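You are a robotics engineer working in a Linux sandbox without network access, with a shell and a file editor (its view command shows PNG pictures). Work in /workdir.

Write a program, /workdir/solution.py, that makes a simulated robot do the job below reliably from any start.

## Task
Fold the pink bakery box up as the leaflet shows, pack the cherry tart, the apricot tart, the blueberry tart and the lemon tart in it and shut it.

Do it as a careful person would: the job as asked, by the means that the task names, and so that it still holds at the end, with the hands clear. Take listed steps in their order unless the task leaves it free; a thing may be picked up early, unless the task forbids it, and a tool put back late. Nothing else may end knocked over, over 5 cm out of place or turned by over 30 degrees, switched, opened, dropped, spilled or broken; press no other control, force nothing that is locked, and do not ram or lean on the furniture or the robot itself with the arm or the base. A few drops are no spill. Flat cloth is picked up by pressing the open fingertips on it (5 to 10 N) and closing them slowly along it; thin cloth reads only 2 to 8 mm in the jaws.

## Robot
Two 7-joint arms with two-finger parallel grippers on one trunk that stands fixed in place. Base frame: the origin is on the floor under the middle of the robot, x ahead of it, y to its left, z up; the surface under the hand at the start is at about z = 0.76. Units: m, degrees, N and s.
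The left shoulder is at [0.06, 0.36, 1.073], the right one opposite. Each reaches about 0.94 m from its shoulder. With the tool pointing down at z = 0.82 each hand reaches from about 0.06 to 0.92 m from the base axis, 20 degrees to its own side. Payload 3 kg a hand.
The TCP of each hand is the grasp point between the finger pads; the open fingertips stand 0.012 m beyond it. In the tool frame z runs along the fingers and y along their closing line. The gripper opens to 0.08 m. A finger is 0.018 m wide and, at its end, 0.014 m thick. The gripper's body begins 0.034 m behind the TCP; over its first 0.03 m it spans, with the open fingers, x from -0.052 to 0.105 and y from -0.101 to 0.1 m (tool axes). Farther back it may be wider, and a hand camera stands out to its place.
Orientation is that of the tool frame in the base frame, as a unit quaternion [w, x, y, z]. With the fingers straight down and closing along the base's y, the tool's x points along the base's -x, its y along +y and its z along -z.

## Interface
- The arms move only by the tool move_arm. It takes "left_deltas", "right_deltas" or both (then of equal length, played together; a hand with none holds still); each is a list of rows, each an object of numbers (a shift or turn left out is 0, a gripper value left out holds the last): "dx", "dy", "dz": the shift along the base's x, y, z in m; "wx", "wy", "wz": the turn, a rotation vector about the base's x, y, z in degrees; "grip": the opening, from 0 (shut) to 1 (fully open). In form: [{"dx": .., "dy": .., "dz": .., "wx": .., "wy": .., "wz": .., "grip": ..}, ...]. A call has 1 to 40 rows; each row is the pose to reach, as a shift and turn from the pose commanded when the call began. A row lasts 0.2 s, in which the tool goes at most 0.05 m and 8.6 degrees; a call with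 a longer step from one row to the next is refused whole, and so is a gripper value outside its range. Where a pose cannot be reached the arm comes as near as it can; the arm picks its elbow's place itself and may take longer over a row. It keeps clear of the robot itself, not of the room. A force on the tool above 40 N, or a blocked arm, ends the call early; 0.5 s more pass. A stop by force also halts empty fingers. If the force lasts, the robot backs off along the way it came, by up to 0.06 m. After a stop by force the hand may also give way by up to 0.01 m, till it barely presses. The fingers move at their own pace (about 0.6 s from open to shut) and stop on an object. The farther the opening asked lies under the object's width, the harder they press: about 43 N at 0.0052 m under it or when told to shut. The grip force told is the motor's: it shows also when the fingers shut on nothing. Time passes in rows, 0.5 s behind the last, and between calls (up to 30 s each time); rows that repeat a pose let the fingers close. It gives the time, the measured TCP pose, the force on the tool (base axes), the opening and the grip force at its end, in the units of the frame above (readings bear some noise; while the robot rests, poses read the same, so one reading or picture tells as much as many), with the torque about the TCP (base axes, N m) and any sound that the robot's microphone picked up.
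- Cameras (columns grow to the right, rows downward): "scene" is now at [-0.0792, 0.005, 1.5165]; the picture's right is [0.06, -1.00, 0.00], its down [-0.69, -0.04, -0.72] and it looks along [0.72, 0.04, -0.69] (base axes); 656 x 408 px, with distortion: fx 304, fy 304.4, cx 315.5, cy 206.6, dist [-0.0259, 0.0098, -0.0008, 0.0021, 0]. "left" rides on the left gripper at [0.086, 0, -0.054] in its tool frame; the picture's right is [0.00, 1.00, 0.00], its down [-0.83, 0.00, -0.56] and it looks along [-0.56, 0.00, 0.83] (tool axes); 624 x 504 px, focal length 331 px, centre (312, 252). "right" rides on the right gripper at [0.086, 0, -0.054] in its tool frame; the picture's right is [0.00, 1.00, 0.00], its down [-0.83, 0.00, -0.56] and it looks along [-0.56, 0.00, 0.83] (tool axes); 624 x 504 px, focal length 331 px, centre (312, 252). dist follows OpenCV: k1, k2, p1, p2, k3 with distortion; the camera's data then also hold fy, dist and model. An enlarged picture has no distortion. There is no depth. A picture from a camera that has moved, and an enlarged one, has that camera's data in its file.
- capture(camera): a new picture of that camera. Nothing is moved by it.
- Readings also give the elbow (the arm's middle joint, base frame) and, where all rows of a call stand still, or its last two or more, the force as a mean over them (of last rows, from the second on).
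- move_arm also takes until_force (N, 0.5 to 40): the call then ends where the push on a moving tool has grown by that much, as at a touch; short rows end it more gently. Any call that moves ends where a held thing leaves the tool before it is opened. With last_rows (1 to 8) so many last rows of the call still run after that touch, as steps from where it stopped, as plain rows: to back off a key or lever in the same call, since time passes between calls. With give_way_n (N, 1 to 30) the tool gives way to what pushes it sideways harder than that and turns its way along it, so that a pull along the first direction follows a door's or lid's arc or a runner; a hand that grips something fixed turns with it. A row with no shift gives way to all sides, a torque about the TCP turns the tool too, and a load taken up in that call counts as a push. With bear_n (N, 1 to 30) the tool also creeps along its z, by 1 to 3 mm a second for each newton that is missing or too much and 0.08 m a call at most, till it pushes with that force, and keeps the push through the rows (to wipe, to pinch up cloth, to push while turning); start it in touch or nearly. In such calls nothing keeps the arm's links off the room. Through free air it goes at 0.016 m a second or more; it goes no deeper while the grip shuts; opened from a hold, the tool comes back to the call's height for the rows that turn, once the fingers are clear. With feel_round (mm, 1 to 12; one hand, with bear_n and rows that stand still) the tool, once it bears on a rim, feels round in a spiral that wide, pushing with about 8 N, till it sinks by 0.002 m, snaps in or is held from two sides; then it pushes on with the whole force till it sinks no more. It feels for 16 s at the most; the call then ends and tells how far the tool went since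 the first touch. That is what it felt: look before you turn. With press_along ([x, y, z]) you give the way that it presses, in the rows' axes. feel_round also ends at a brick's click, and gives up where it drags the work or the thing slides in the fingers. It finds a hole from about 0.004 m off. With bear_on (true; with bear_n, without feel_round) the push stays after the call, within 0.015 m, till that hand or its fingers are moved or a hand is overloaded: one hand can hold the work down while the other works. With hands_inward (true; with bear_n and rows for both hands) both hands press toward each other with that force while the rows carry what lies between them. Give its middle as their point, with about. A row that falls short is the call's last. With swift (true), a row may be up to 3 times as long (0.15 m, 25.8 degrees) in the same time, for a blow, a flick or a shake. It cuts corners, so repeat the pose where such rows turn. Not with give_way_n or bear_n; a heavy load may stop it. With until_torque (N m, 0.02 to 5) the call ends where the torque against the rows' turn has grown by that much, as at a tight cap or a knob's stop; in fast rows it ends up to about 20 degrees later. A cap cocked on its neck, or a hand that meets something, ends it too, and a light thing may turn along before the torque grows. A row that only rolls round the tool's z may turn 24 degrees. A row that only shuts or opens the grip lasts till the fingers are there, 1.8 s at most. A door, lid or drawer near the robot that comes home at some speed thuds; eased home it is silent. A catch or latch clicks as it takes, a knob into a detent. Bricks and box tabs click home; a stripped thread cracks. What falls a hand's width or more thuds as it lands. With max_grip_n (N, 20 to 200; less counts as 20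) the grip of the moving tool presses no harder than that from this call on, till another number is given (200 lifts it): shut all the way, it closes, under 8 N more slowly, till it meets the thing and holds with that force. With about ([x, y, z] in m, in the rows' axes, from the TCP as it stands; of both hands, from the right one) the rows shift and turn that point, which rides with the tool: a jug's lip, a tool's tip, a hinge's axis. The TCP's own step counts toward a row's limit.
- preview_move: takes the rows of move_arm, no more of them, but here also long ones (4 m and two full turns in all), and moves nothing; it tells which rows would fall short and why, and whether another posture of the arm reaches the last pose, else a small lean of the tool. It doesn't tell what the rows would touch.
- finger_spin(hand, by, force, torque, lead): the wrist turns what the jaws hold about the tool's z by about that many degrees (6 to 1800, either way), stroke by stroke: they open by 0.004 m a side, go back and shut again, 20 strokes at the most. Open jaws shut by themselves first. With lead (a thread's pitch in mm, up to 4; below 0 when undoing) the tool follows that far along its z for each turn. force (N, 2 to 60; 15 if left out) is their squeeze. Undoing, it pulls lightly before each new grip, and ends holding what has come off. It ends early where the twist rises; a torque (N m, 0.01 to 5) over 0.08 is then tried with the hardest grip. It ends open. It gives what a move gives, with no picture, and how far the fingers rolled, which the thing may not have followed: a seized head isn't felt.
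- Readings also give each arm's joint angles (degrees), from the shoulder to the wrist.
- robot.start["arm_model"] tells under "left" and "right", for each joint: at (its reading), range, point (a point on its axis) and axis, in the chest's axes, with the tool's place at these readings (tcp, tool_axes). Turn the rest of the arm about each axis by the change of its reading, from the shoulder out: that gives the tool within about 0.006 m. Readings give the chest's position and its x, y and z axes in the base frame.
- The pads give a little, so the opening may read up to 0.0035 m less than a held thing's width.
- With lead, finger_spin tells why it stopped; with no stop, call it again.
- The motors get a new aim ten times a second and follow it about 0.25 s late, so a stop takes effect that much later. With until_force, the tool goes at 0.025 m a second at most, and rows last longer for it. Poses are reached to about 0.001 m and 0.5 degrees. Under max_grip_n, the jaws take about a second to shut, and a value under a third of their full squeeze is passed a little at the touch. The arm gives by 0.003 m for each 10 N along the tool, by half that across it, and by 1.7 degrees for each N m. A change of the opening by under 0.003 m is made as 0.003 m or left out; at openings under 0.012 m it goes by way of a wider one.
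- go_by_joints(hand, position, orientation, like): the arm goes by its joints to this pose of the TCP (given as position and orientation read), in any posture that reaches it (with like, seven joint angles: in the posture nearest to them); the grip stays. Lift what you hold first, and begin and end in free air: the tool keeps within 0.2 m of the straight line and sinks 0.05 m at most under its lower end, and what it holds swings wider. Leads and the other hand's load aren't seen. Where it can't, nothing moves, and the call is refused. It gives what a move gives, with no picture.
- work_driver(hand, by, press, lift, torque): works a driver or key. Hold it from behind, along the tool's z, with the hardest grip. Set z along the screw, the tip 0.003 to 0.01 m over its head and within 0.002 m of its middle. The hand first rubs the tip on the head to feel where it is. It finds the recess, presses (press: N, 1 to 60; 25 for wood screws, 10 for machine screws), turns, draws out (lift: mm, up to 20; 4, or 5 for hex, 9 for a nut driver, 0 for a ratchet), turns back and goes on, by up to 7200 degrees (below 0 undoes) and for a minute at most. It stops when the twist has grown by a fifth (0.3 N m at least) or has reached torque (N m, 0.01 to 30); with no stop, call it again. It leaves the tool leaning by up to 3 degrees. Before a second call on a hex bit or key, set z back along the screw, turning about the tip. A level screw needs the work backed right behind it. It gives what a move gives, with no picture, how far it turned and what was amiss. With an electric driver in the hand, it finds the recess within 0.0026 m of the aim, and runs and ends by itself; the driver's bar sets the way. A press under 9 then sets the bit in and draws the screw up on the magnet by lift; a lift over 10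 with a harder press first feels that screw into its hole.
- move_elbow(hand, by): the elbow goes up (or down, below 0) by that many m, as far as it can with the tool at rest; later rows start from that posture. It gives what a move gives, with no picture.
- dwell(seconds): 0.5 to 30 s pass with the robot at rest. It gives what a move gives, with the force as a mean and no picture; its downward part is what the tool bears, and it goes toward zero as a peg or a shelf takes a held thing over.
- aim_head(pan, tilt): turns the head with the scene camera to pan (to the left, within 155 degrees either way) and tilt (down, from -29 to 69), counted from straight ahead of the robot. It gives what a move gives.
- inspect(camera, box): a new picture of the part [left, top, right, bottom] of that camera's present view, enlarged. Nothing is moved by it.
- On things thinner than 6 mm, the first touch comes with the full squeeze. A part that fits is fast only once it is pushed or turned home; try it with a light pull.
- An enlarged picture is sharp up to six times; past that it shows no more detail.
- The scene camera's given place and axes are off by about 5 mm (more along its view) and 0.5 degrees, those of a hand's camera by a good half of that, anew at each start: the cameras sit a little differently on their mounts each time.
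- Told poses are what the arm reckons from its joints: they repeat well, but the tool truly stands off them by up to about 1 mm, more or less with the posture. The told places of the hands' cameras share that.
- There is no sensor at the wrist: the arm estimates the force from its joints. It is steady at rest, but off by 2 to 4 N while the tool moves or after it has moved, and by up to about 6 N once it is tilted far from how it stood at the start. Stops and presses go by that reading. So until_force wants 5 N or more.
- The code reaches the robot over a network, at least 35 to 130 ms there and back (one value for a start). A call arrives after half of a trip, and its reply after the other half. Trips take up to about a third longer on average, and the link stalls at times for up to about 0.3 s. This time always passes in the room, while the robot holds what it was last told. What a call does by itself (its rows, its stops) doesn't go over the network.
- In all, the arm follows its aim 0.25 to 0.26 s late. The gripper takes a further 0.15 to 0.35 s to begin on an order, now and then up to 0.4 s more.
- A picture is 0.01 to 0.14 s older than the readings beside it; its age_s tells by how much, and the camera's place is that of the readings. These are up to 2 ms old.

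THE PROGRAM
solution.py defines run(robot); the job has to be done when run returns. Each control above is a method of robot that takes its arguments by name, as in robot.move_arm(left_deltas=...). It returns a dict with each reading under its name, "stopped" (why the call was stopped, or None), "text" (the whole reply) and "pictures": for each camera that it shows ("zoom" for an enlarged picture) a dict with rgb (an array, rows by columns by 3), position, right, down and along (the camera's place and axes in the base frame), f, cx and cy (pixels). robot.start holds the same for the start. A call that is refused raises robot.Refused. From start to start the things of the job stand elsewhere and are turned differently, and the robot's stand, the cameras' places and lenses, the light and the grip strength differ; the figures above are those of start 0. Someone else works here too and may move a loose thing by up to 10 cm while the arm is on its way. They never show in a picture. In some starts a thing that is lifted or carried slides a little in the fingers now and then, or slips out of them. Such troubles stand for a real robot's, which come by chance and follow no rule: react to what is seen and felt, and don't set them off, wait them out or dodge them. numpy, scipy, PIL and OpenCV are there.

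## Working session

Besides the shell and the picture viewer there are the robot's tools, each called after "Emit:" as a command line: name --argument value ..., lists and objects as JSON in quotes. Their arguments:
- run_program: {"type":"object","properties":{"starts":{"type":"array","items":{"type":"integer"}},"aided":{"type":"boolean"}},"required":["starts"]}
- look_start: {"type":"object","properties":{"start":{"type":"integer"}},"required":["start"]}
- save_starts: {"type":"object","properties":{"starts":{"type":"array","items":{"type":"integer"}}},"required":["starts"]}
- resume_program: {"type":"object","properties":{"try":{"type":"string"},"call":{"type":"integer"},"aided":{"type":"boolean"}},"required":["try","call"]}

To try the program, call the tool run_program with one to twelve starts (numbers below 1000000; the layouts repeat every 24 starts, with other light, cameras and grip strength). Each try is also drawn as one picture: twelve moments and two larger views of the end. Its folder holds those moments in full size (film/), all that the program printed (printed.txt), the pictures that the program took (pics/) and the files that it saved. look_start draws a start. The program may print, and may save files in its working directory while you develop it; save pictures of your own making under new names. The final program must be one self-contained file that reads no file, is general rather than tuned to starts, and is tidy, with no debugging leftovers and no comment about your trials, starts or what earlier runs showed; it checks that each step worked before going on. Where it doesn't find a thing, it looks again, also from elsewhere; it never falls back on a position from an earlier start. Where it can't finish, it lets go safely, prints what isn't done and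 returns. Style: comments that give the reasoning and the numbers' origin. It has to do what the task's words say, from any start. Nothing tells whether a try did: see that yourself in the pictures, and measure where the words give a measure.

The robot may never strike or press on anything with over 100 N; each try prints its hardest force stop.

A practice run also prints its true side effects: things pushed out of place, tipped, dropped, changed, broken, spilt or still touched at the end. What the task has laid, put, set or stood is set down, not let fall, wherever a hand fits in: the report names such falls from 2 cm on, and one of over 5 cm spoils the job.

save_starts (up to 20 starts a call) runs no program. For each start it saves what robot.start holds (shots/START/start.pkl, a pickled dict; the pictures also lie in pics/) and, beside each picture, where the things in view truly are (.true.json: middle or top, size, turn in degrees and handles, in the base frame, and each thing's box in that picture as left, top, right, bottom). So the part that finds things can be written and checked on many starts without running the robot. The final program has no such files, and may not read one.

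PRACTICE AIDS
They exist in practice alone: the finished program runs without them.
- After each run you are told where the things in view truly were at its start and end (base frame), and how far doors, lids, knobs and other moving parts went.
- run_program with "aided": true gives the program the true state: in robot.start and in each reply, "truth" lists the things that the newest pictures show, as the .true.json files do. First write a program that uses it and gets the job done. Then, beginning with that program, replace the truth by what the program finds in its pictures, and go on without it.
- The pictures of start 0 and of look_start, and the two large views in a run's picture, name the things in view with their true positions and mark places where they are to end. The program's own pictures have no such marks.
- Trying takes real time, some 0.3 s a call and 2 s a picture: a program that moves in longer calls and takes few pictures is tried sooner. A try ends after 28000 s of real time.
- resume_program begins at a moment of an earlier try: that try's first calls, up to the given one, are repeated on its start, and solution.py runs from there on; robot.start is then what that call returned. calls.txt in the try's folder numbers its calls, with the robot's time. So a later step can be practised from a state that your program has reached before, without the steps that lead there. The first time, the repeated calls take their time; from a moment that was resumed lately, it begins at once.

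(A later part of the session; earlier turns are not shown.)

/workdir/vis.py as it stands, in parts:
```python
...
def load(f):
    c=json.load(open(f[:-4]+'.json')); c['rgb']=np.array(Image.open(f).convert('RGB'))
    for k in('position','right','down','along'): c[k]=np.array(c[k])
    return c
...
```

View /workdir/pics/a.png

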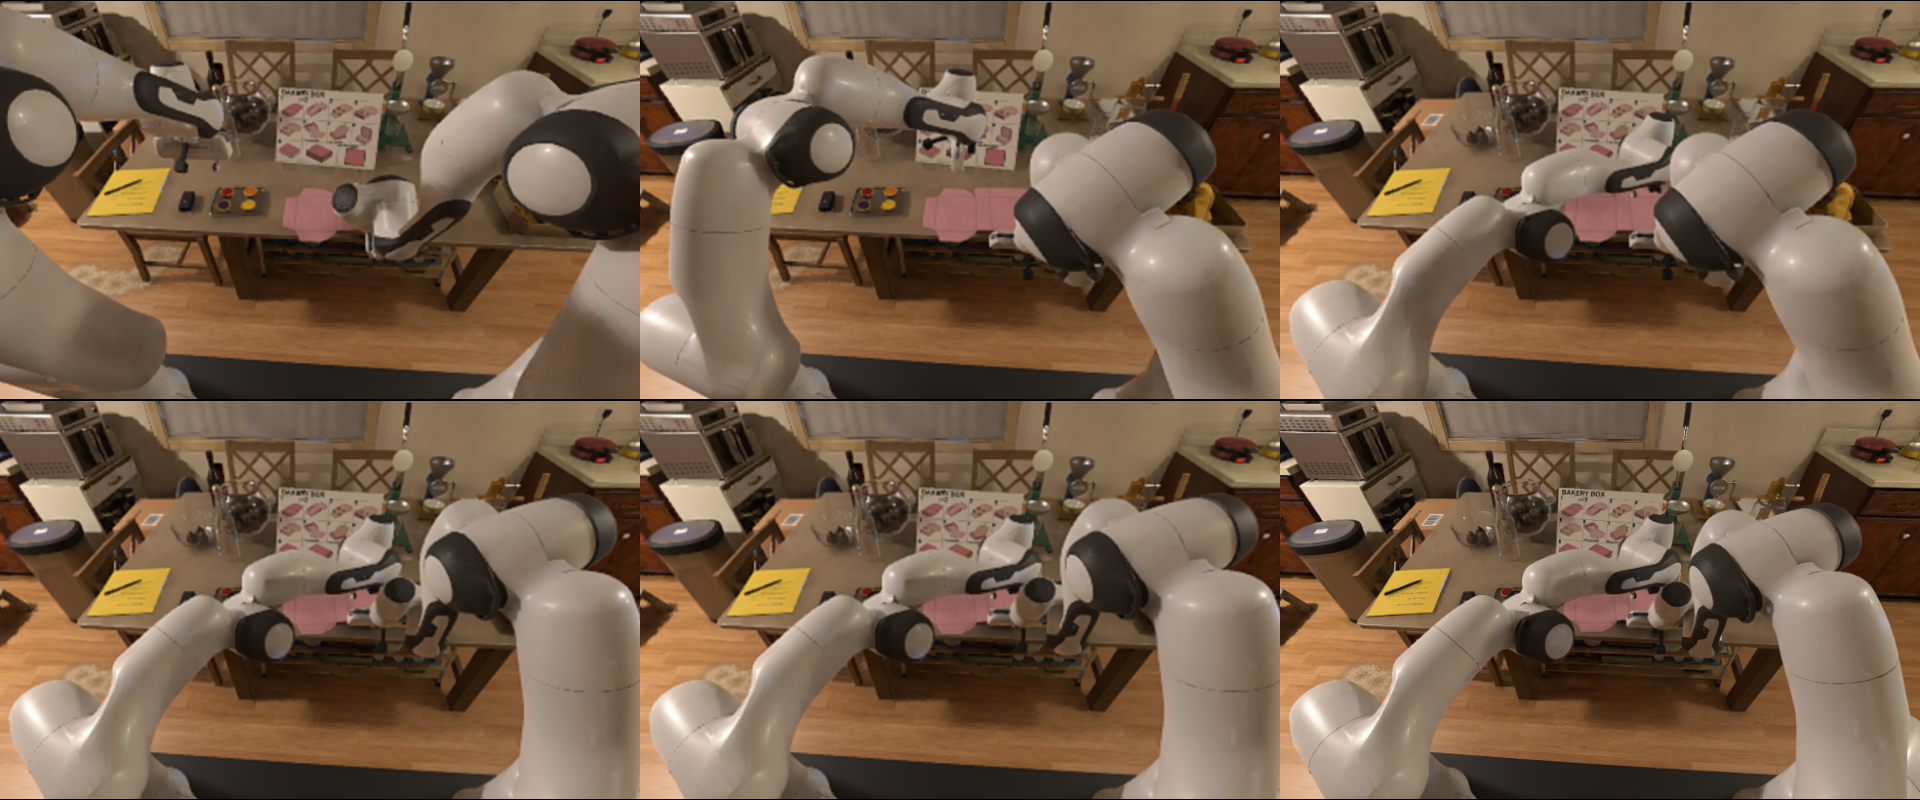

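```bash
cd /workdir; ls; cat lib.py; cat mk.sh pr.sh
```

```text
ex
feas.py
kin.py
lib.py
lib0.py
mk.sh
mont.py
pics
pr.sh
runs
shots
solution.py
start0
t.py
vis.py
import numpy as np, pickle
from scipy.spatial.transform import Rotation as Rot
np.set_printoptions(precision=4,suppress=True,linewidth=200)
def q2R(q): return Rot.from_quat([q[1],q[2],q[3],q[0]]).as_matrix()
def R2q(R):
    q=Rot.from_matrix(R).as_quat(); return [float(q[3]),float(q[0]),float(q[1]),float(q[2])]
DOWN=np.diag([-1.,1,-1])
def rv(*v): return Rot.from_rotvec(np.radians(np.array(v,float).ravel())).as_matrix()
def V(*a): return np.array(a,float)
KEYS='dx dy dz wx wy wz'.split()
class B:
    def __init__(s,robot):
        s.r=robot; s.last=robot.start; s.T={}; s.upd(robot.start); s.cmd={}
        if 'left_position' not in s.last: s.last=robot.dwell(seconds=0.5)
        for h in('left','right'): s.cmd[h]=s.pose(h)
    def upd(s,r):
        t=r.get('truth')
        if t:
            for x in (t['things'] if isinstance(t,dict) else t): s.T[x['name'].replace('pink bakery box','').strip() or 'box']=x
    def pose(s,h): return np.array(s.last[h+'_position']), q2R(s.last[h+'_orientation'])
    def rows(s,h,way,step=0.04,turn=8):
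        p0,R0=s.cmd[h]; pp,Rp=p0,R0; rows=[]
        for w in way:
            p,R=np.array(w[0],float),w[1]; g=w[2] if len(w)>2 else None
            d=Rot.from_matrix(R@Rp.T).as_rotvec()
            n=int(max(1,np.ceil(np.linalg.norm(p-pp)/step-1e-6),np.ceil(np.degrees(np.linalg.norm(d))/turn-1e-6)))
            for i in range(1,n+1):
                rows.append((pp+(p-pp)*i/n,Rot.from_rotvec(d*i/n).as_matrix()@Rp,g))
            pp,Rp=p,R
        return rows
    def path(s,h,way,step=0.04,turn=8,**kw):
        rows=s.rows(h,way,step,turn)
        while rows:
            p0,R0=s.cmd[h]; k=0; out=[]
            for p,R,g in rows[:40]:
                w=np.degrees(Rot.from_matrix(R@R0.T).as_rotvec())
                if np.linalg.norm(w)>170: break
                r=dict(zip(KEYS,map(float,np.r_[p-p0,w])))
                if g is not None: r['grip']=float(g)
                out.append(r)
            s.last=s.r.move_arm(**{h+'_deltas':out},**kw); s.upd(s.last)
            s.cmd[h]=rows[len(out)-1][:2]; rows=rows[len(out):]
            extra=[l for l in s.last['text'].split('\n') if not l.startswith(('t:','left_','right_','chest','head','left joints','right joints','truth'))]
            extra=[l[:150] for l in extra if 'by as much as was asked' not in l]
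            if extra: print('   >>',extra)
            if s.last['stopped'] or 'out of reach' in s.last['text'] or 'bear_n' in kw or 'give_way_n' in kw:
                s.cmd[h]=s.pose(h)
                if s.last['stopped']: break
        return s.last
    def go(s,h,p,R=None,grip=None,**kw): return s.path(h,[(p,s.cmd[h][1] if R is None else R,grip)],**kw)
    def rel(s,h,d,grip=None,**kw): return s.go(h,s.cmd[h][0]+np.array(d),None,grip,**kw)
    def joints(s,h,p,R,like=None):
        kw={} if like is None else {'like':[float(x) for x in like]}
        s.last=s.r.go_by_joints(hand=h,position=[float(x) for x in p],orientation=R2q(R),**kw); s.cmd[h]=(np.array(p,float),R)
        if s.last['stopped']: print('joints stopped',s.last['stopped']); s.cmd[h]=s.pose(h)
    def show(s,h,tag=''):
        r=s.last; print(tag,h,'t',r['t'],'p',r[h+'_position'],'F',r[h+'_force'],'M',r[h+'_torque'],'op',r[h+'_opening'],r[h+'_grasp_force'],'q',[round(x) for x in r[h+'_joint angles']])
    def state(s,tag='',size=0.2,ctr=None):
        if ctr is None: ctr=s.T['box']['centre']
        if not hasattr(s,'sc'): s.sc=s.r.capture(camera='scene')['pictures']['scene']
        c=s.sc; d=np.array(ctr)+V(0,0,0.03)-c['position']; z=d@c['along']; x=c['cx']+c['f']*(d@c['right'])/z; y=c['cy']+c['f']*(d@c['down'])/z; w=c['f']*size/z
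        r=s.r.inspect(camera='scene',box=[int(x-w),int(y-w*.62),int(x+w),int(y+w*.62)]); old=s.T; s.T={}; s.upd(r); new=s.T; s.T={**old,**new}
        ab=lambda k:''.join(w[0] for w in k.split()) if ' ' in k else k
        print(tag,'|',(new['box']['centre'],new['box']['yaw'],new['box']['tilt']) if 'box' in new else None,' '.join(f"{ab(k)}={v['now']:.0f}" for k,v in sorted(new.items()) if 'now' in v and 'measure' not in k))
def frame(z,y):
    z=np.array(z,float); z/=np.linalg.norm(z); y=np.array(y,float); y-=z*(y@z); y/=np.linalg.norm(y); return np.column_stack([np.cross(y,z),y,z])
def boxframe(b):
    t=b.T['box']; return V(*t['centre'][:2],0.7613),rv(0,0,t['yaw'])
def peek(b,h,tag='',names=None):
    r=b.r.capture(camera=h); old=b.T; b.T={}; b.upd(r); new=b.T; b.T={**old,**new}
    ab=lambda k:''.join(w[0] for w in k.split()) if ' ' in k else k
    print(tag,'|',(new['box']['centre'],new['box']['yaw'],new['box']['tilt']) if 'box' in new else None,' '.join(f"{ab(k)}={v['now']:.0f}" for k,v in sorted(new.items()) if 'now' in v and 'measure' not in k and abs(v['now'])>0.5))
#!/bin/sh
cat /workdir/lib.py "$@" > /workdir/solution.py
#!/bin/sh
d=$(ls -d /workdir/runs/* | tail -1); echo $d; grep -v '^truly' $d/printed.txt | head -${1:-200}
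```

```bash
cd /workdir; cat kin.py feas.py vis.py mont.py; ls ex; cat ex/e7.py; cat ex/e9.py
```

```text
import numpy as np, pickle
from scipy.spatial.transform import Rotation as Rot
def rv(v): return Rot.from_rotvec(np.radians(v)).as_matrix()
DOWN=np.diag([-1.,1,-1])
class Arm:
    def __init__(s,start,h):
        m=start['arm_model'][h]; s.at=np.radians(m['at']); s.lo,s.hi=np.radians(m['range']).T
        s.pt=np.array(m['point'])+np.array(start['chest position']); s.ax=np.array(m['axis']); s.ax/=np.linalg.norm(s.ax,axis=1)[:,None]
        s.tcp=np.array(m['tcp'])+np.array(start['chest position']); s.R=Rot.from_matrix(np.array(m['tool_axes']).T).as_matrix()
        s.K=[np.array([[0,-a[2],a[1]],[a[2],0,-a[0]],[-a[1],a[0],0]]) for a in s.ax]; s.K2=[k@k for k in s.K]
    def fk(s,q):
        R=np.eye(3); t=np.zeros(3); P=np.empty((7,3)); A=np.empty((7,3))
        for i in range(7):
            P[i]=R@s.pt[i]+t; A[i]=R@s.ax[i]; d=q[i]-s.at[i]
            Ri=np.eye(3)+np.sin(d)*s.K[i]+(1-np.cos(d))*s.K2[i]
            t=t+R@(s.pt[i]-Ri@s.pt[i]); R=R@Ri
        return R@s.tcp+t,R@s.R,P,A
    def ik(s,p,R,q,it=60,margin=0.05,ref=None):
        q=q.copy()
        for _ in range(it):
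            p0,R0,P,A=s.fk(q); E=R@R0.T
            w=Rot.from_matrix(E).as_rotvec()
            e=np.r_[p-p0,0.3*w]
            if np.abs(e).max()<2e-4 and ref is None: break
            J=np.vstack([np.cross(A,p0-P).T,0.3*A.T])
            free=np.ones(7,bool)
            for _ in range(2):
                Jf=J*free; Ji=Jf.T@np.linalg.inv(Jf@Jf.T+3e-4*np.eye(6)); dq=Ji@e
                if ref is not None: dq+= (np.eye(7)-Ji@Jf)@((ref-q)*free)*0.2
                bad=((q+dq>s.hi-margin)&(dq>0))|((q+dq<s.lo+margin)&(dq<0))
                if not (bad&((q>s.hi-margin-1e-6)|(q<s.lo+margin+1e-6))).any(): break
                free&=~bad
            dq*=min(1,0.4/np.abs(dq).max()); q=np.clip(q+dq,s.lo+margin,s.hi-margin)
        p0,R0,P,A=s.fk(q)
        return q,np.linalg.norm(p-p0)+0.3*np.linalg.norm(Rot.from_matrix(R@R0.T).as_rotvec())
if __name__=='__main__':
    st=pickle.load(open('shots/0/start.pkl','rb')); a=Arm(st,'right'); l=Arm(st,'left')
    print(a.fk(np.radians([13.6, 46.0, 4.2, 46.7, 7.7, 119.8, 19.1]))[:2])
    # left arm reach at the table for tilts
    for tilt in (0,20,40,55):
        out=[]
        for x in (0.55,0.6,0.65,0.7,0.75):
            y=0.1
            while True:
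                d=np.array([x-0.06,y-0.36,0]); az=np.degrees(np.arctan2(d[1],d[0]))
                q,e=l.ik(np.array([x,y,0.775]),rv([0,0,az])@rv([0,-tilt,0])@DOWN,np.radians([-az,60,0,70,0,50,0]),it=100)
                if e>1e-3: break
                y-=0.01
            out.append(round(y+0.01,2))
        print(tilt,out)
from kin import *
st=pickle.load(open('/workdir/shots/0/start.pkl','rb')); ARM={h:Arm(st,h) for h in('left','right')}
def frame(z,y):
    z=np.array(z,float); z/=np.linalg.norm(z); y=np.array(y,float); y-=z*(y@z); y/=np.linalg.norm(y); return np.column_stack([np.cross(y,z),y,z])
def follow(h,poses,n=12,seed=0):
    a=ARM[h]; rng=np.random.default_rng(seed); out=[]
    for k in range(n):
        q=rng.uniform(np.radians([-60,0,-90,30,-160,0,-200]),np.radians([60,90,90,150,160,170,110]))
        qs=[]
        for p,R in poses:
            q,e=a.ik(p,R,q,it=40 if qs else 100)
            if e>2e-3 or (qs and np.abs(q-qs[-1]).max()>0.7): break
            qs.append(q)
        if qs: 
            Q=np.array(qs); out.append((len(qs),round(np.degrees(min((Q-a.lo).min(),(a.hi-Q).min()))),np.degrees(Q[0]).round().tolist(),np.degrees(Q[-1]).round().tolist()))
    return sorted(out,reverse=True)
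if __name__=='__main__':
    H=np.array([0.57,-0.22,0.7613])
    for phi in(-50,-25,0,25,50):
      for sg in(1,-1):
        R0=frame([np.cos(np.radians(phi)),np.sin(np.radians(phi)),0],[0,0,sg])
        poses=[(H+rv([0,t,0])@np.array([-0.04,0,0]),rv([0,t,0])@R0) for t in range(0,121,10)]
        print(phi,sg,follow('right',poses)[:2])
import json,numpy as np,cv2
from PIL import Image
def load(f):
    c=json.load(open(f[:-4]+'.json')); c['rgb']=np.array(Image.open(f).convert('RGB'))
    for k in('position','right','down','along'): c[k]=np.array(c[k])
    return c
def project(c,P):
    d=np.asarray(P)-c['position']; z=d@c['along']; x=d@c['right']/z; y=d@c['down']/z
    if c.get('dist') is not None:
        k1,k2,p1,p2,k3=c['dist']; r2=x*x+y*y; g=1+k1*r2+k2*r2**2+k3*r2**3
        x,y=x*g+2*p1*x*y+p2*(r2+2*x*x),y*g+p1*(r2+2*y*y)+2*p2*x*y
    return np.stack([c['cx']+c['f']*x,c['cy']+c.get('fy',c['f'])*y],-1)
def ortho(c,ctr,yaw,xr,yr,res,z=0.763):
    a=np.radians(yaw); u=np.arange(xr[0],xr[1],res); v=np.arange(yr[0],yr[1],res)
    U,V=np.meshgrid(u,v,indexing='ij')
    P=np.stack([ctr[0]+np.cos(a)*U-np.sin(a)*V,ctr[1]+np.sin(a)*U+np.cos(a)*V,0*U+z],-1)
    px=project(c,P).astype(np.float32)
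    return cv2.remap(c['rgb'],px[...,0],px[...,1],cv2.INTER_CUBIC)
import sys
from PIL import Image
out=sys.argv[1]; nc=int(sys.argv[2]); sc=float(sys.argv[3]); fs=sys.argv[4:]
ims=[Image.open(f).convert('RGB') for f in fs]
ims=[i.resize((int(i.width*sc),int(i.height*sc)),Image.LANCZOS) for i in ims]
w=max(i.width for i in ims); h=max(i.height for i in ims)
W=Image.new('RGB',(w*nc,h*((len(ims)+nc-1)//nc)))
for k,i in enumerate(ims): W.paste(i,((k%nc)*w,(k//nc)*h))
W.save(out)
e1.py
e2.py
e3.py
e4.py
e5.py
e6.py
e7.py
e8.py
e9.py
def run(robot):
    b=B(robot); C,Rb=boxframe(b)
    b.go('right',C+V(0,0.03,0.04),Rb@DOWN,1)
    b.rel('right',[0,0,-0.04],until_force=6); b.rel('right',[0,0,-0.004]); b.show('right','press')
    b.path('right',[(b.cmd['right'][0]+V(-0.04,0.07,0),DOWN)],step=0.01); b.show('right','dragged')
    b.rel('right',[0,0,0.15],0.3)
    b.state('dragged',0.3); C,Rb=boxframe(b)
    H=C+Rb@V(-0.0915,0,0); ax=Rb[:,1]
    R0=Rb@frame([np.cos(np.radians(30)),-np.sin(np.radians(30)),0],[0,0,-1])
    P=lambda t,r=0.040:(H+rv(ax*t)@Rb@V(-r,0,0),rv(ax*t)@R0)
    b.go('right',[0.45,-0.22,0.95],DOWN)
    b.joints('right',P(0,0.12)[0],R0,[60,52,-20,135,-105,75,90])
    b.path('right',[P(0,0.08),P(0)],step=0.02)
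    b.path('right',[(*P(0),0)]*2); b.show('right','grip')
    for t0 in range(0,120,15):
        b.path('right',[P(t) for t in np.linspace(t0,t0+15,4)]+[P(t0+15)]*3); b.show('right',t0+15)
    peek(b,'right','held')
    b.path('right',[P(t) for t in np.linspace(120,62,12)]); b.show('right','back')
    b.path('right',[(*P(62),0.3)]*2)
    b.path('right',[P(62,0.12)],step=0.02); peek(b,'right','free'); C,Rb=boxframe(b)
    W=lambda u,v,w:C+Rb@V(u,v,w)
    RR=Rb@rv(0,-25,0)@DOWN
    b.joints('right',W(-0.2,0,0.12),RR,[20,30,0,130,0,40,20]); b.go('right',W(-0.17,0,0.04),RR,0); b.show('right')
    RL=Rb@rv(0,0,180)@DOWN
    b.go('left',W(0.03,0.2,0.2),Rb@rv(0,0,-90)@DOWN,1); b.go('left',W(0.03,0.0,0.1),Rb@rv(0,0,-179)@DOWN); b.show('left'); b.go('left',W(0.03,0,0.02)); b.rel('left',[0,0,-0.02],until_force=6); b.rel('left',[0,0,-0.007]); b.show('left','hold')
    def Q(t,r=0.04):
        a=np.radians(t)
        return W(-0.0915-r*np.cos(a)-0.0015*np.sin(a),0,r*np.sin(a)-0.0015*np.cos(a))-RR@V(-0.008,0,0.011),RR
    for A in(120,140,160,176):
        b.path('right',[Q(t) for t in np.linspace(50,A,16)]); b.show('right',A); peek(b,'right')
        b.path('right',[Q(t) for t in np.linspace(A,50,12)]); peek(b,'right','free')
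def run(robot):
    b=B(robot); C,Rb=boxframe(b)
    for name,R,g,N in(('shut',DOWN,0,0.005),('shut hard',DOWN,0,0.009),('open',DOWN,1,0.005),('open hard',DOWN,1,0.009),('tilt-15',rv(0,-15,0)@DOWN,1,0.005),('tilt-30',rv(0,-30,0)@DOWN,1,0.005),('tilt-45',rv(0,-45,0)@DOWN,1,0.005),('tilt-30 shut',rv(0,-30,0)@DOWN,0,0.005),('roll 10',rv(10,0,0)@DOWN,0,0.005)):
        b.go('right',C+V(0,0,0.025),R,g); b.rel('right',[0,0,-0.02],until_force=6); z=b.pose('right')[0][2]
        b.rel('right',[0,0,-N]); F0=np.array(b.last['right_force']); out=[]
        for d in(0.04,-0.04):
            c0=V(*b.T['box']['centre']); p0=b.pose('right')[0]
            b.rel('right',[0,d,0],step=0.005); b.upd(robot.capture(camera='right'))
            out.append((round((b.T['box']['centre'][1]-c0[1])/(b.pose('right')[0][1]-p0[1]),2),b.last['right_force']))
        print(name,z,F0,out); b.rel('right',[0,0,0.02]); C,Rb=boxframe(b)
    for d in(0.04,-0.04):
        b.rel('right',[0,d,0],step=0.005); b.show('right','air')
```

View /workdir/start0/pics/000_scene.png

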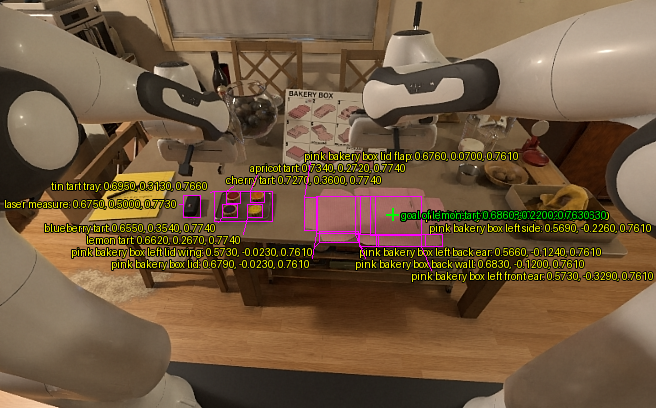

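```bash
cd /workdir; ls runs; ls runs/001*/pics runs/002*/pics pics | head -80; cat shots/0/pics/*scene.true.json | head -150
```

```text
003_start0
004_start0
005_start0
006_start0
007_start0
008_start0
009_start0
010_start0
011_start0
012_start0
013_start0
pics:
a.png
b.png
m0.png
m1.png
{"time_s": 0.0, "things": [{"name": "pink bakery box", "centre": [0.686, -0.222, 0.761], "size": [0.183, 0.153, 0.003], "yaw": 2.0, "tilt": 0, "foot_top_z": [0.76, 0.763], "box": [370, 196, 421, 235]}, {"name": "cherry tart", "centre": [0.727, 0.36, 0.774], "size": [0.05, 0.049, 0.02], "yaw": -85.0, "tilt": 0, "foot_top_z": [0.764, 0.784], "box": [226, 191, 240, 203]}, {"name": "pink bakery box inside", "top": [0.686, -0.22, 0.763], "size": [0.156, 0.116], "yaw": 2.0}, {"name": "apricot tart", "centre": [0.734, 0.272, 0.774], "size": [0.05, 0.049, 0.02], "yaw": -62.0, "tilt": 0, "foot_top_z": [0.764, 0.784], "box": [250, 191, 264, 202]}, {"name": "blueberry tart", "centre": [0.655, 0.354, 0.774], "size": [0.05, 0.049, 0.02], "yaw": -39.0, "tilt": 0, "foot_top_z": [0.764, 0.784], "box": [222, 204, 237, 217]}, {"name": "lemon tart", "centre": [0.662, 0.267, 0.774], "size": [0.05, 0.049, 0.02], "yaw": -16.0, "tilt": 0, "foot_top_z": [0.764, 0.784], "box": [247, 204, 262, 217]}, {"name": "measure button", "centre": [0.657, 0.497, 0.789], "handles": [[0.657, 0.497, 0.79]], "moves": "slides", "axis": [0.0, 0.0, -1.0], "now": -0.0, "shut_open": [0.0, 0.003]}, {"name": "tin tart tray", "centre": [0.695, 0.313, 0.766], "size": [0.19, 0.145, 0.012], "yaw": -85.0, "tilt": 0, "foot_top_z": [0.76, 0.772], "box": [214, 191, 272, 221]}, {"name": "laser measure", "centre": [0.675, 0.5, 0.773], "size": [0.09, 0.044, 0.027], "yaw": 8.0, "tilt": 0, "foot_top_z": [0.76, 0.787], "box": [183, 195, 200, 217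]}, {"name": "pink bakery box left back ear", "centre": [0.566, -0.124, 0.761], "handles": [[0.575, -0.102, 0.761]], "moves": "turns", "axis": [1.0, 0.04, 0.0], "pivot": [0.566, -0.153, 0.761], "now": 0.0, "shut_open": [90.0, 0.0], "box": [359, 234, 378, 246]}, {"name": "pink bakery box left side", "centre": [0.569, -0.226, 0.761], "moves": "turns", "axis": [-0.04, 1.0, 0.0], "pivot": [0.595, -0.225, 0.761], "now": -0.0, "shut_open": [90.0, 0.0], "box": [376, 234, 425, 246]}, {"name": "pink bakery box left lid wing", "centre": [0.573, -0.023, 0.761], "handles": [[0.557, -0.012, 0.761]], "moves": "turns", "axis": [-0.04, 1.0, 0.0], "pivot": [0.592, -0.026, 0.761], "now": 0.0, "shut_open": [90.0, 0.0], "box": [319, 231, 358, 242]}, {"name": "pink bakery box back wall", "centre": [0.683, -0.12, 0.761], "moves": "turns", "axis": [1.0, 0.04, 0.0], "pivot": [0.684, -0.145, 0.761], "now": -0.0, "shut_open": [90.0, 0.0], "box": [355, 196, 375, 234]}, {"name": "pink bakery box lid", "centre": [0.679, -0.023, 0.761], "moves": "turns", "axis": [1.0, 0.04, 0.0], "pivot": [0.682, -0.094, 0.761], "now": 0.0, "shut_open": [90.0, 0.0], "box": [316, 196, 360, 233]}, {"name": "pink bakery box left front ear", "centre": [0.573, -0.329, 0.761], "handles": [[0.584, -0.351, 0.761]], "moves": "turns", "axis": [-1.0, -0.04, 0.0], "pivot": [0.571, -0.299, 0.761], "now": -0.0, "shut_open": [90.0, 0.0], "box": [421, 234, 442, 246]}, {"name": "pink bakery box lid flap", "centre": [0.676, 0.07, 0.761], "handles": [[0.675, 0.084, 0.761]], "moves": "turns", "axis": [1.0, 0.04, 0.0], "pivot": [0.676, 0.049, 0.761], "now": 0.0, "shut_open": [90.0, 0.0], "box": [304, 197, 317, 230]}]}ls: cannot access 'runs/001*/pics': No such file or directory
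ls: cannot access 'runs/002*/pics': No such file or directory
```

```bash
cd /workdir; ls runs/003_start0/pics runs/004_start0/pics; ls -la pics; python3 -c "
import json
d=json.load(open('shots/0/pics/000_scene.true.json'))
for t in d['things']: print(t)
print(d.keys())
"; ls shots/0/pics
```

```text
runs/003_start0/pics:
000_left.json
000_left.png
000_right.json
000_right.png
000_scene.json
000_scene.png
002_scene.json
002_scene.png
003_zoom.json
003_zoom.png
004_zoom.json
004_zoom.png
005_zoom.json
005_zoom.png

runs/004_start0/pics:
000_left.json
000_left.png
000_right.json
000_right.png
000_scene.json
000_scene.png
003_right.json
003_right.png
004_zoom.json
004_zoom.png
005_zoom.json
005_zoom.png
006_zoom.json
006_zoom.png
007_zoom.json
007_zoom.png
008_zoom.json
008_zoom.png
010_zoom.json
010_zoom.png
012_right.json
012_right.png
014_right.json
014_right.png
017_right.json
017_right.png
019_right.json
019_right.png
total 11476
drwxr-xr-x 2 agent agent    4096 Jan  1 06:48 .
drwxr-xr-x 7 agent agent    4096 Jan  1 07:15 ..
-rw-r--r-- 1 agent agent 1504645 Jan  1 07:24 a.png
-rw-r--r-- 1 agent agent 1432513 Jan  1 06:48 b.png
-rw-r--r-- 1 agent agent 4508421 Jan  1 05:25 m0.png
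-rw-r--r-- 1 agent agent 4291742 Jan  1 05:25 m1.png
{'name': 'pink bakery box', 'centre': [0.686, -0.222, 0.761], 'size': [0.183, 0.153, 0.003], 'yaw': 2.0, 'tilt': 0, 'foot_top_z': [0.76, 0.763], 'box': [370, 196, 421, 235]}
{'name': 'cherry tart', 'centre': [0.727, 0.36, 0.774], 'size': [0.05, 0.049, 0.02], 'yaw': -85.0, 'tilt': 0, 'foot_top_z': [0.764, 0.784], 'box': [226, 191, 240, 203]}
{'name': 'pink bakery box inside', 'top': [0.686, -0.22, 0.763], 'size': [0.156, 0.116], 'yaw': 2.0}
{'name': 'apricot tart', 'centre': [0.734, 0.272, 0.774], 'size': [0.05, 0.049, 0.02], 'yaw': -62.0, 'tilt': 0, 'foot_top_z': [0.764, 0.784], 'box': [250, 191, 264, 202]}
{'name': 'blueberry tart', 'centre': [0.655, 0.354, 0.774], 'size': [0.05, 0.049, 0.02], 'yaw': -39.0, 'tilt': 0, 'foot_top_z': [0.764, 0.784], 'box': [222, 204, 237, 217]}
{'name': 'lemon tart', 'centre': [0.662, 0.267, 0.774], 'size': [0.05, 0.049, 0.02], 'yaw': -16.0, 'tilt': 0, 'foot_top_z': [0.764, 0.784], 'box': [247, 204, 262, 217]}
{'name': 'measure button', 'centre': [0.657, 0.497, 0.789], 'handles': [[0.657, 0.497, 0.79]], 'moves': 'slides', 'axis': [0.0, 0.0, -1.0], 'now': -0.0, 'shut_open': [0.0, 0.003]}
{'name': 'tin tart tray', 'centre': [0.695, 0.313, 0.766], 'size': [0.19, 0.145, 0.012], 'yaw': -85.0, 'tilt': 0, 'foot_top_z': [0.76, 0.772], 'box': [214, 191, 272, 221]}
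{'name': 'laser measure', 'centre': [0.675, 0.5, 0.773], 'size': [0.09, 0.044, 0.027], 'yaw': 8.0, 'tilt': 0, 'foot_top_z': [0.76, 0.787], 'box': [183, 195, 200, 217]}
{'name': 'pink bakery box left back ear', 'centre': [0.566, -0.124, 0.761], 'handles': [[0.575, -0.102, 0.761]], 'moves': 'turns', 'axis': [1.0, 0.04, 0.0], 'pivot': [0.566, -0.153, 0.761], 'now': 0.0, 'shut_open': [90.0, 0.0], 'box': [359, 234, 378, 246]}
{'name': 'pink bakery box left side', 'centre': [0.569, -0.226, 0.761], 'moves': 'turns', 'axis': [-0.04, 1.0, 0.0], 'pivot': [0.595, -0.225, 0.761], 'now': -0.0, 'shut_open': [90.0, 0.0], 'box': [376, 234, 425, 246]}
{'name': 'pink bakery box left lid wing', 'centre': [0.573, -0.023, 0.761], 'handles': [[0.557, -0.012, 0.761]], 'moves': 'turns', 'axis': [-0.04, 1.0, 0.0], 'pivot': [0.592, -0.026, 0.761], 'now': 0.0, 'shut_open': [90.0, 0.0], 'box': [319, 231, 358, 242]}
{'name': 'pink bakery box back wall', 'centre': [0.683, -0.12, 0.761], 'moves': 'turns', 'axis': [1.0, 0.04, 0.0], 'pivot': [0.684, -0.145, 0.761], 'now': -0.0, 'shut_open': [90.0, 0.0], 'box': [355, 196, 375, 234]}
{'name': 'pink bakery box lid', 'centre': [0.679, -0.023, 0.761], 'moves': 'turns', 'axis': [1.0, 0.04, 0.0], 'pivot': [0.682, -0.094, 0.761], 'now': 0.0, 'shut_open': [90.0, 0.0], 'box': [316, 196, 360, 233]}
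{'name': 'pink bakery box left front ear', 'centre': [0.573, -0.329, 0.761], 'handles': [[0.584, -0.351, 0.761]], 'moves': 'turns', 'axis': [-1.0, -0.04, 0.0], 'pivot': [0.571, -0.299, 0.761], 'now': -0.0, 'shut_open': [90.0, 0.0], 'box': [421, 234, 442, 246]}
{'name': 'pink bakery box lid flap', 'centre': [0.676, 0.07, 0.761], 'handles': [[0.675, 0.084, 0.761]], 'moves': 'turns', 'axis': [1.0, 0.04, 0.0], 'pivot': [0.676, 0.049, 0.761], 'now': 0.0, 'shut_open': [90.0, 0.0], 'box': [304, 197, 317, 230]}
dict_keys(['time_s', 'things'])
000_left.json
000_left.png
000_left.true.json
000_right.json
000_right.png
000_right.true.json
000_scene.json
000_scene.png
000_scene.true.json
```

```bash
cd /workdir; python3 mont.py pics/a.png 2 1.2 runs/003_start0/pics/003_zoom.png runs/003_start0/pics/004_zoom.png runs/003_start0/pics/005_zoom.png runs/004_start0/pics/003_right.png; python3 mont.py pics/b.png 3 1.0 runs/004_start0/pics/00[4-8]_zoom.png runs/004_start0/pics/010_zoom.png
```

```text
(no output)
```

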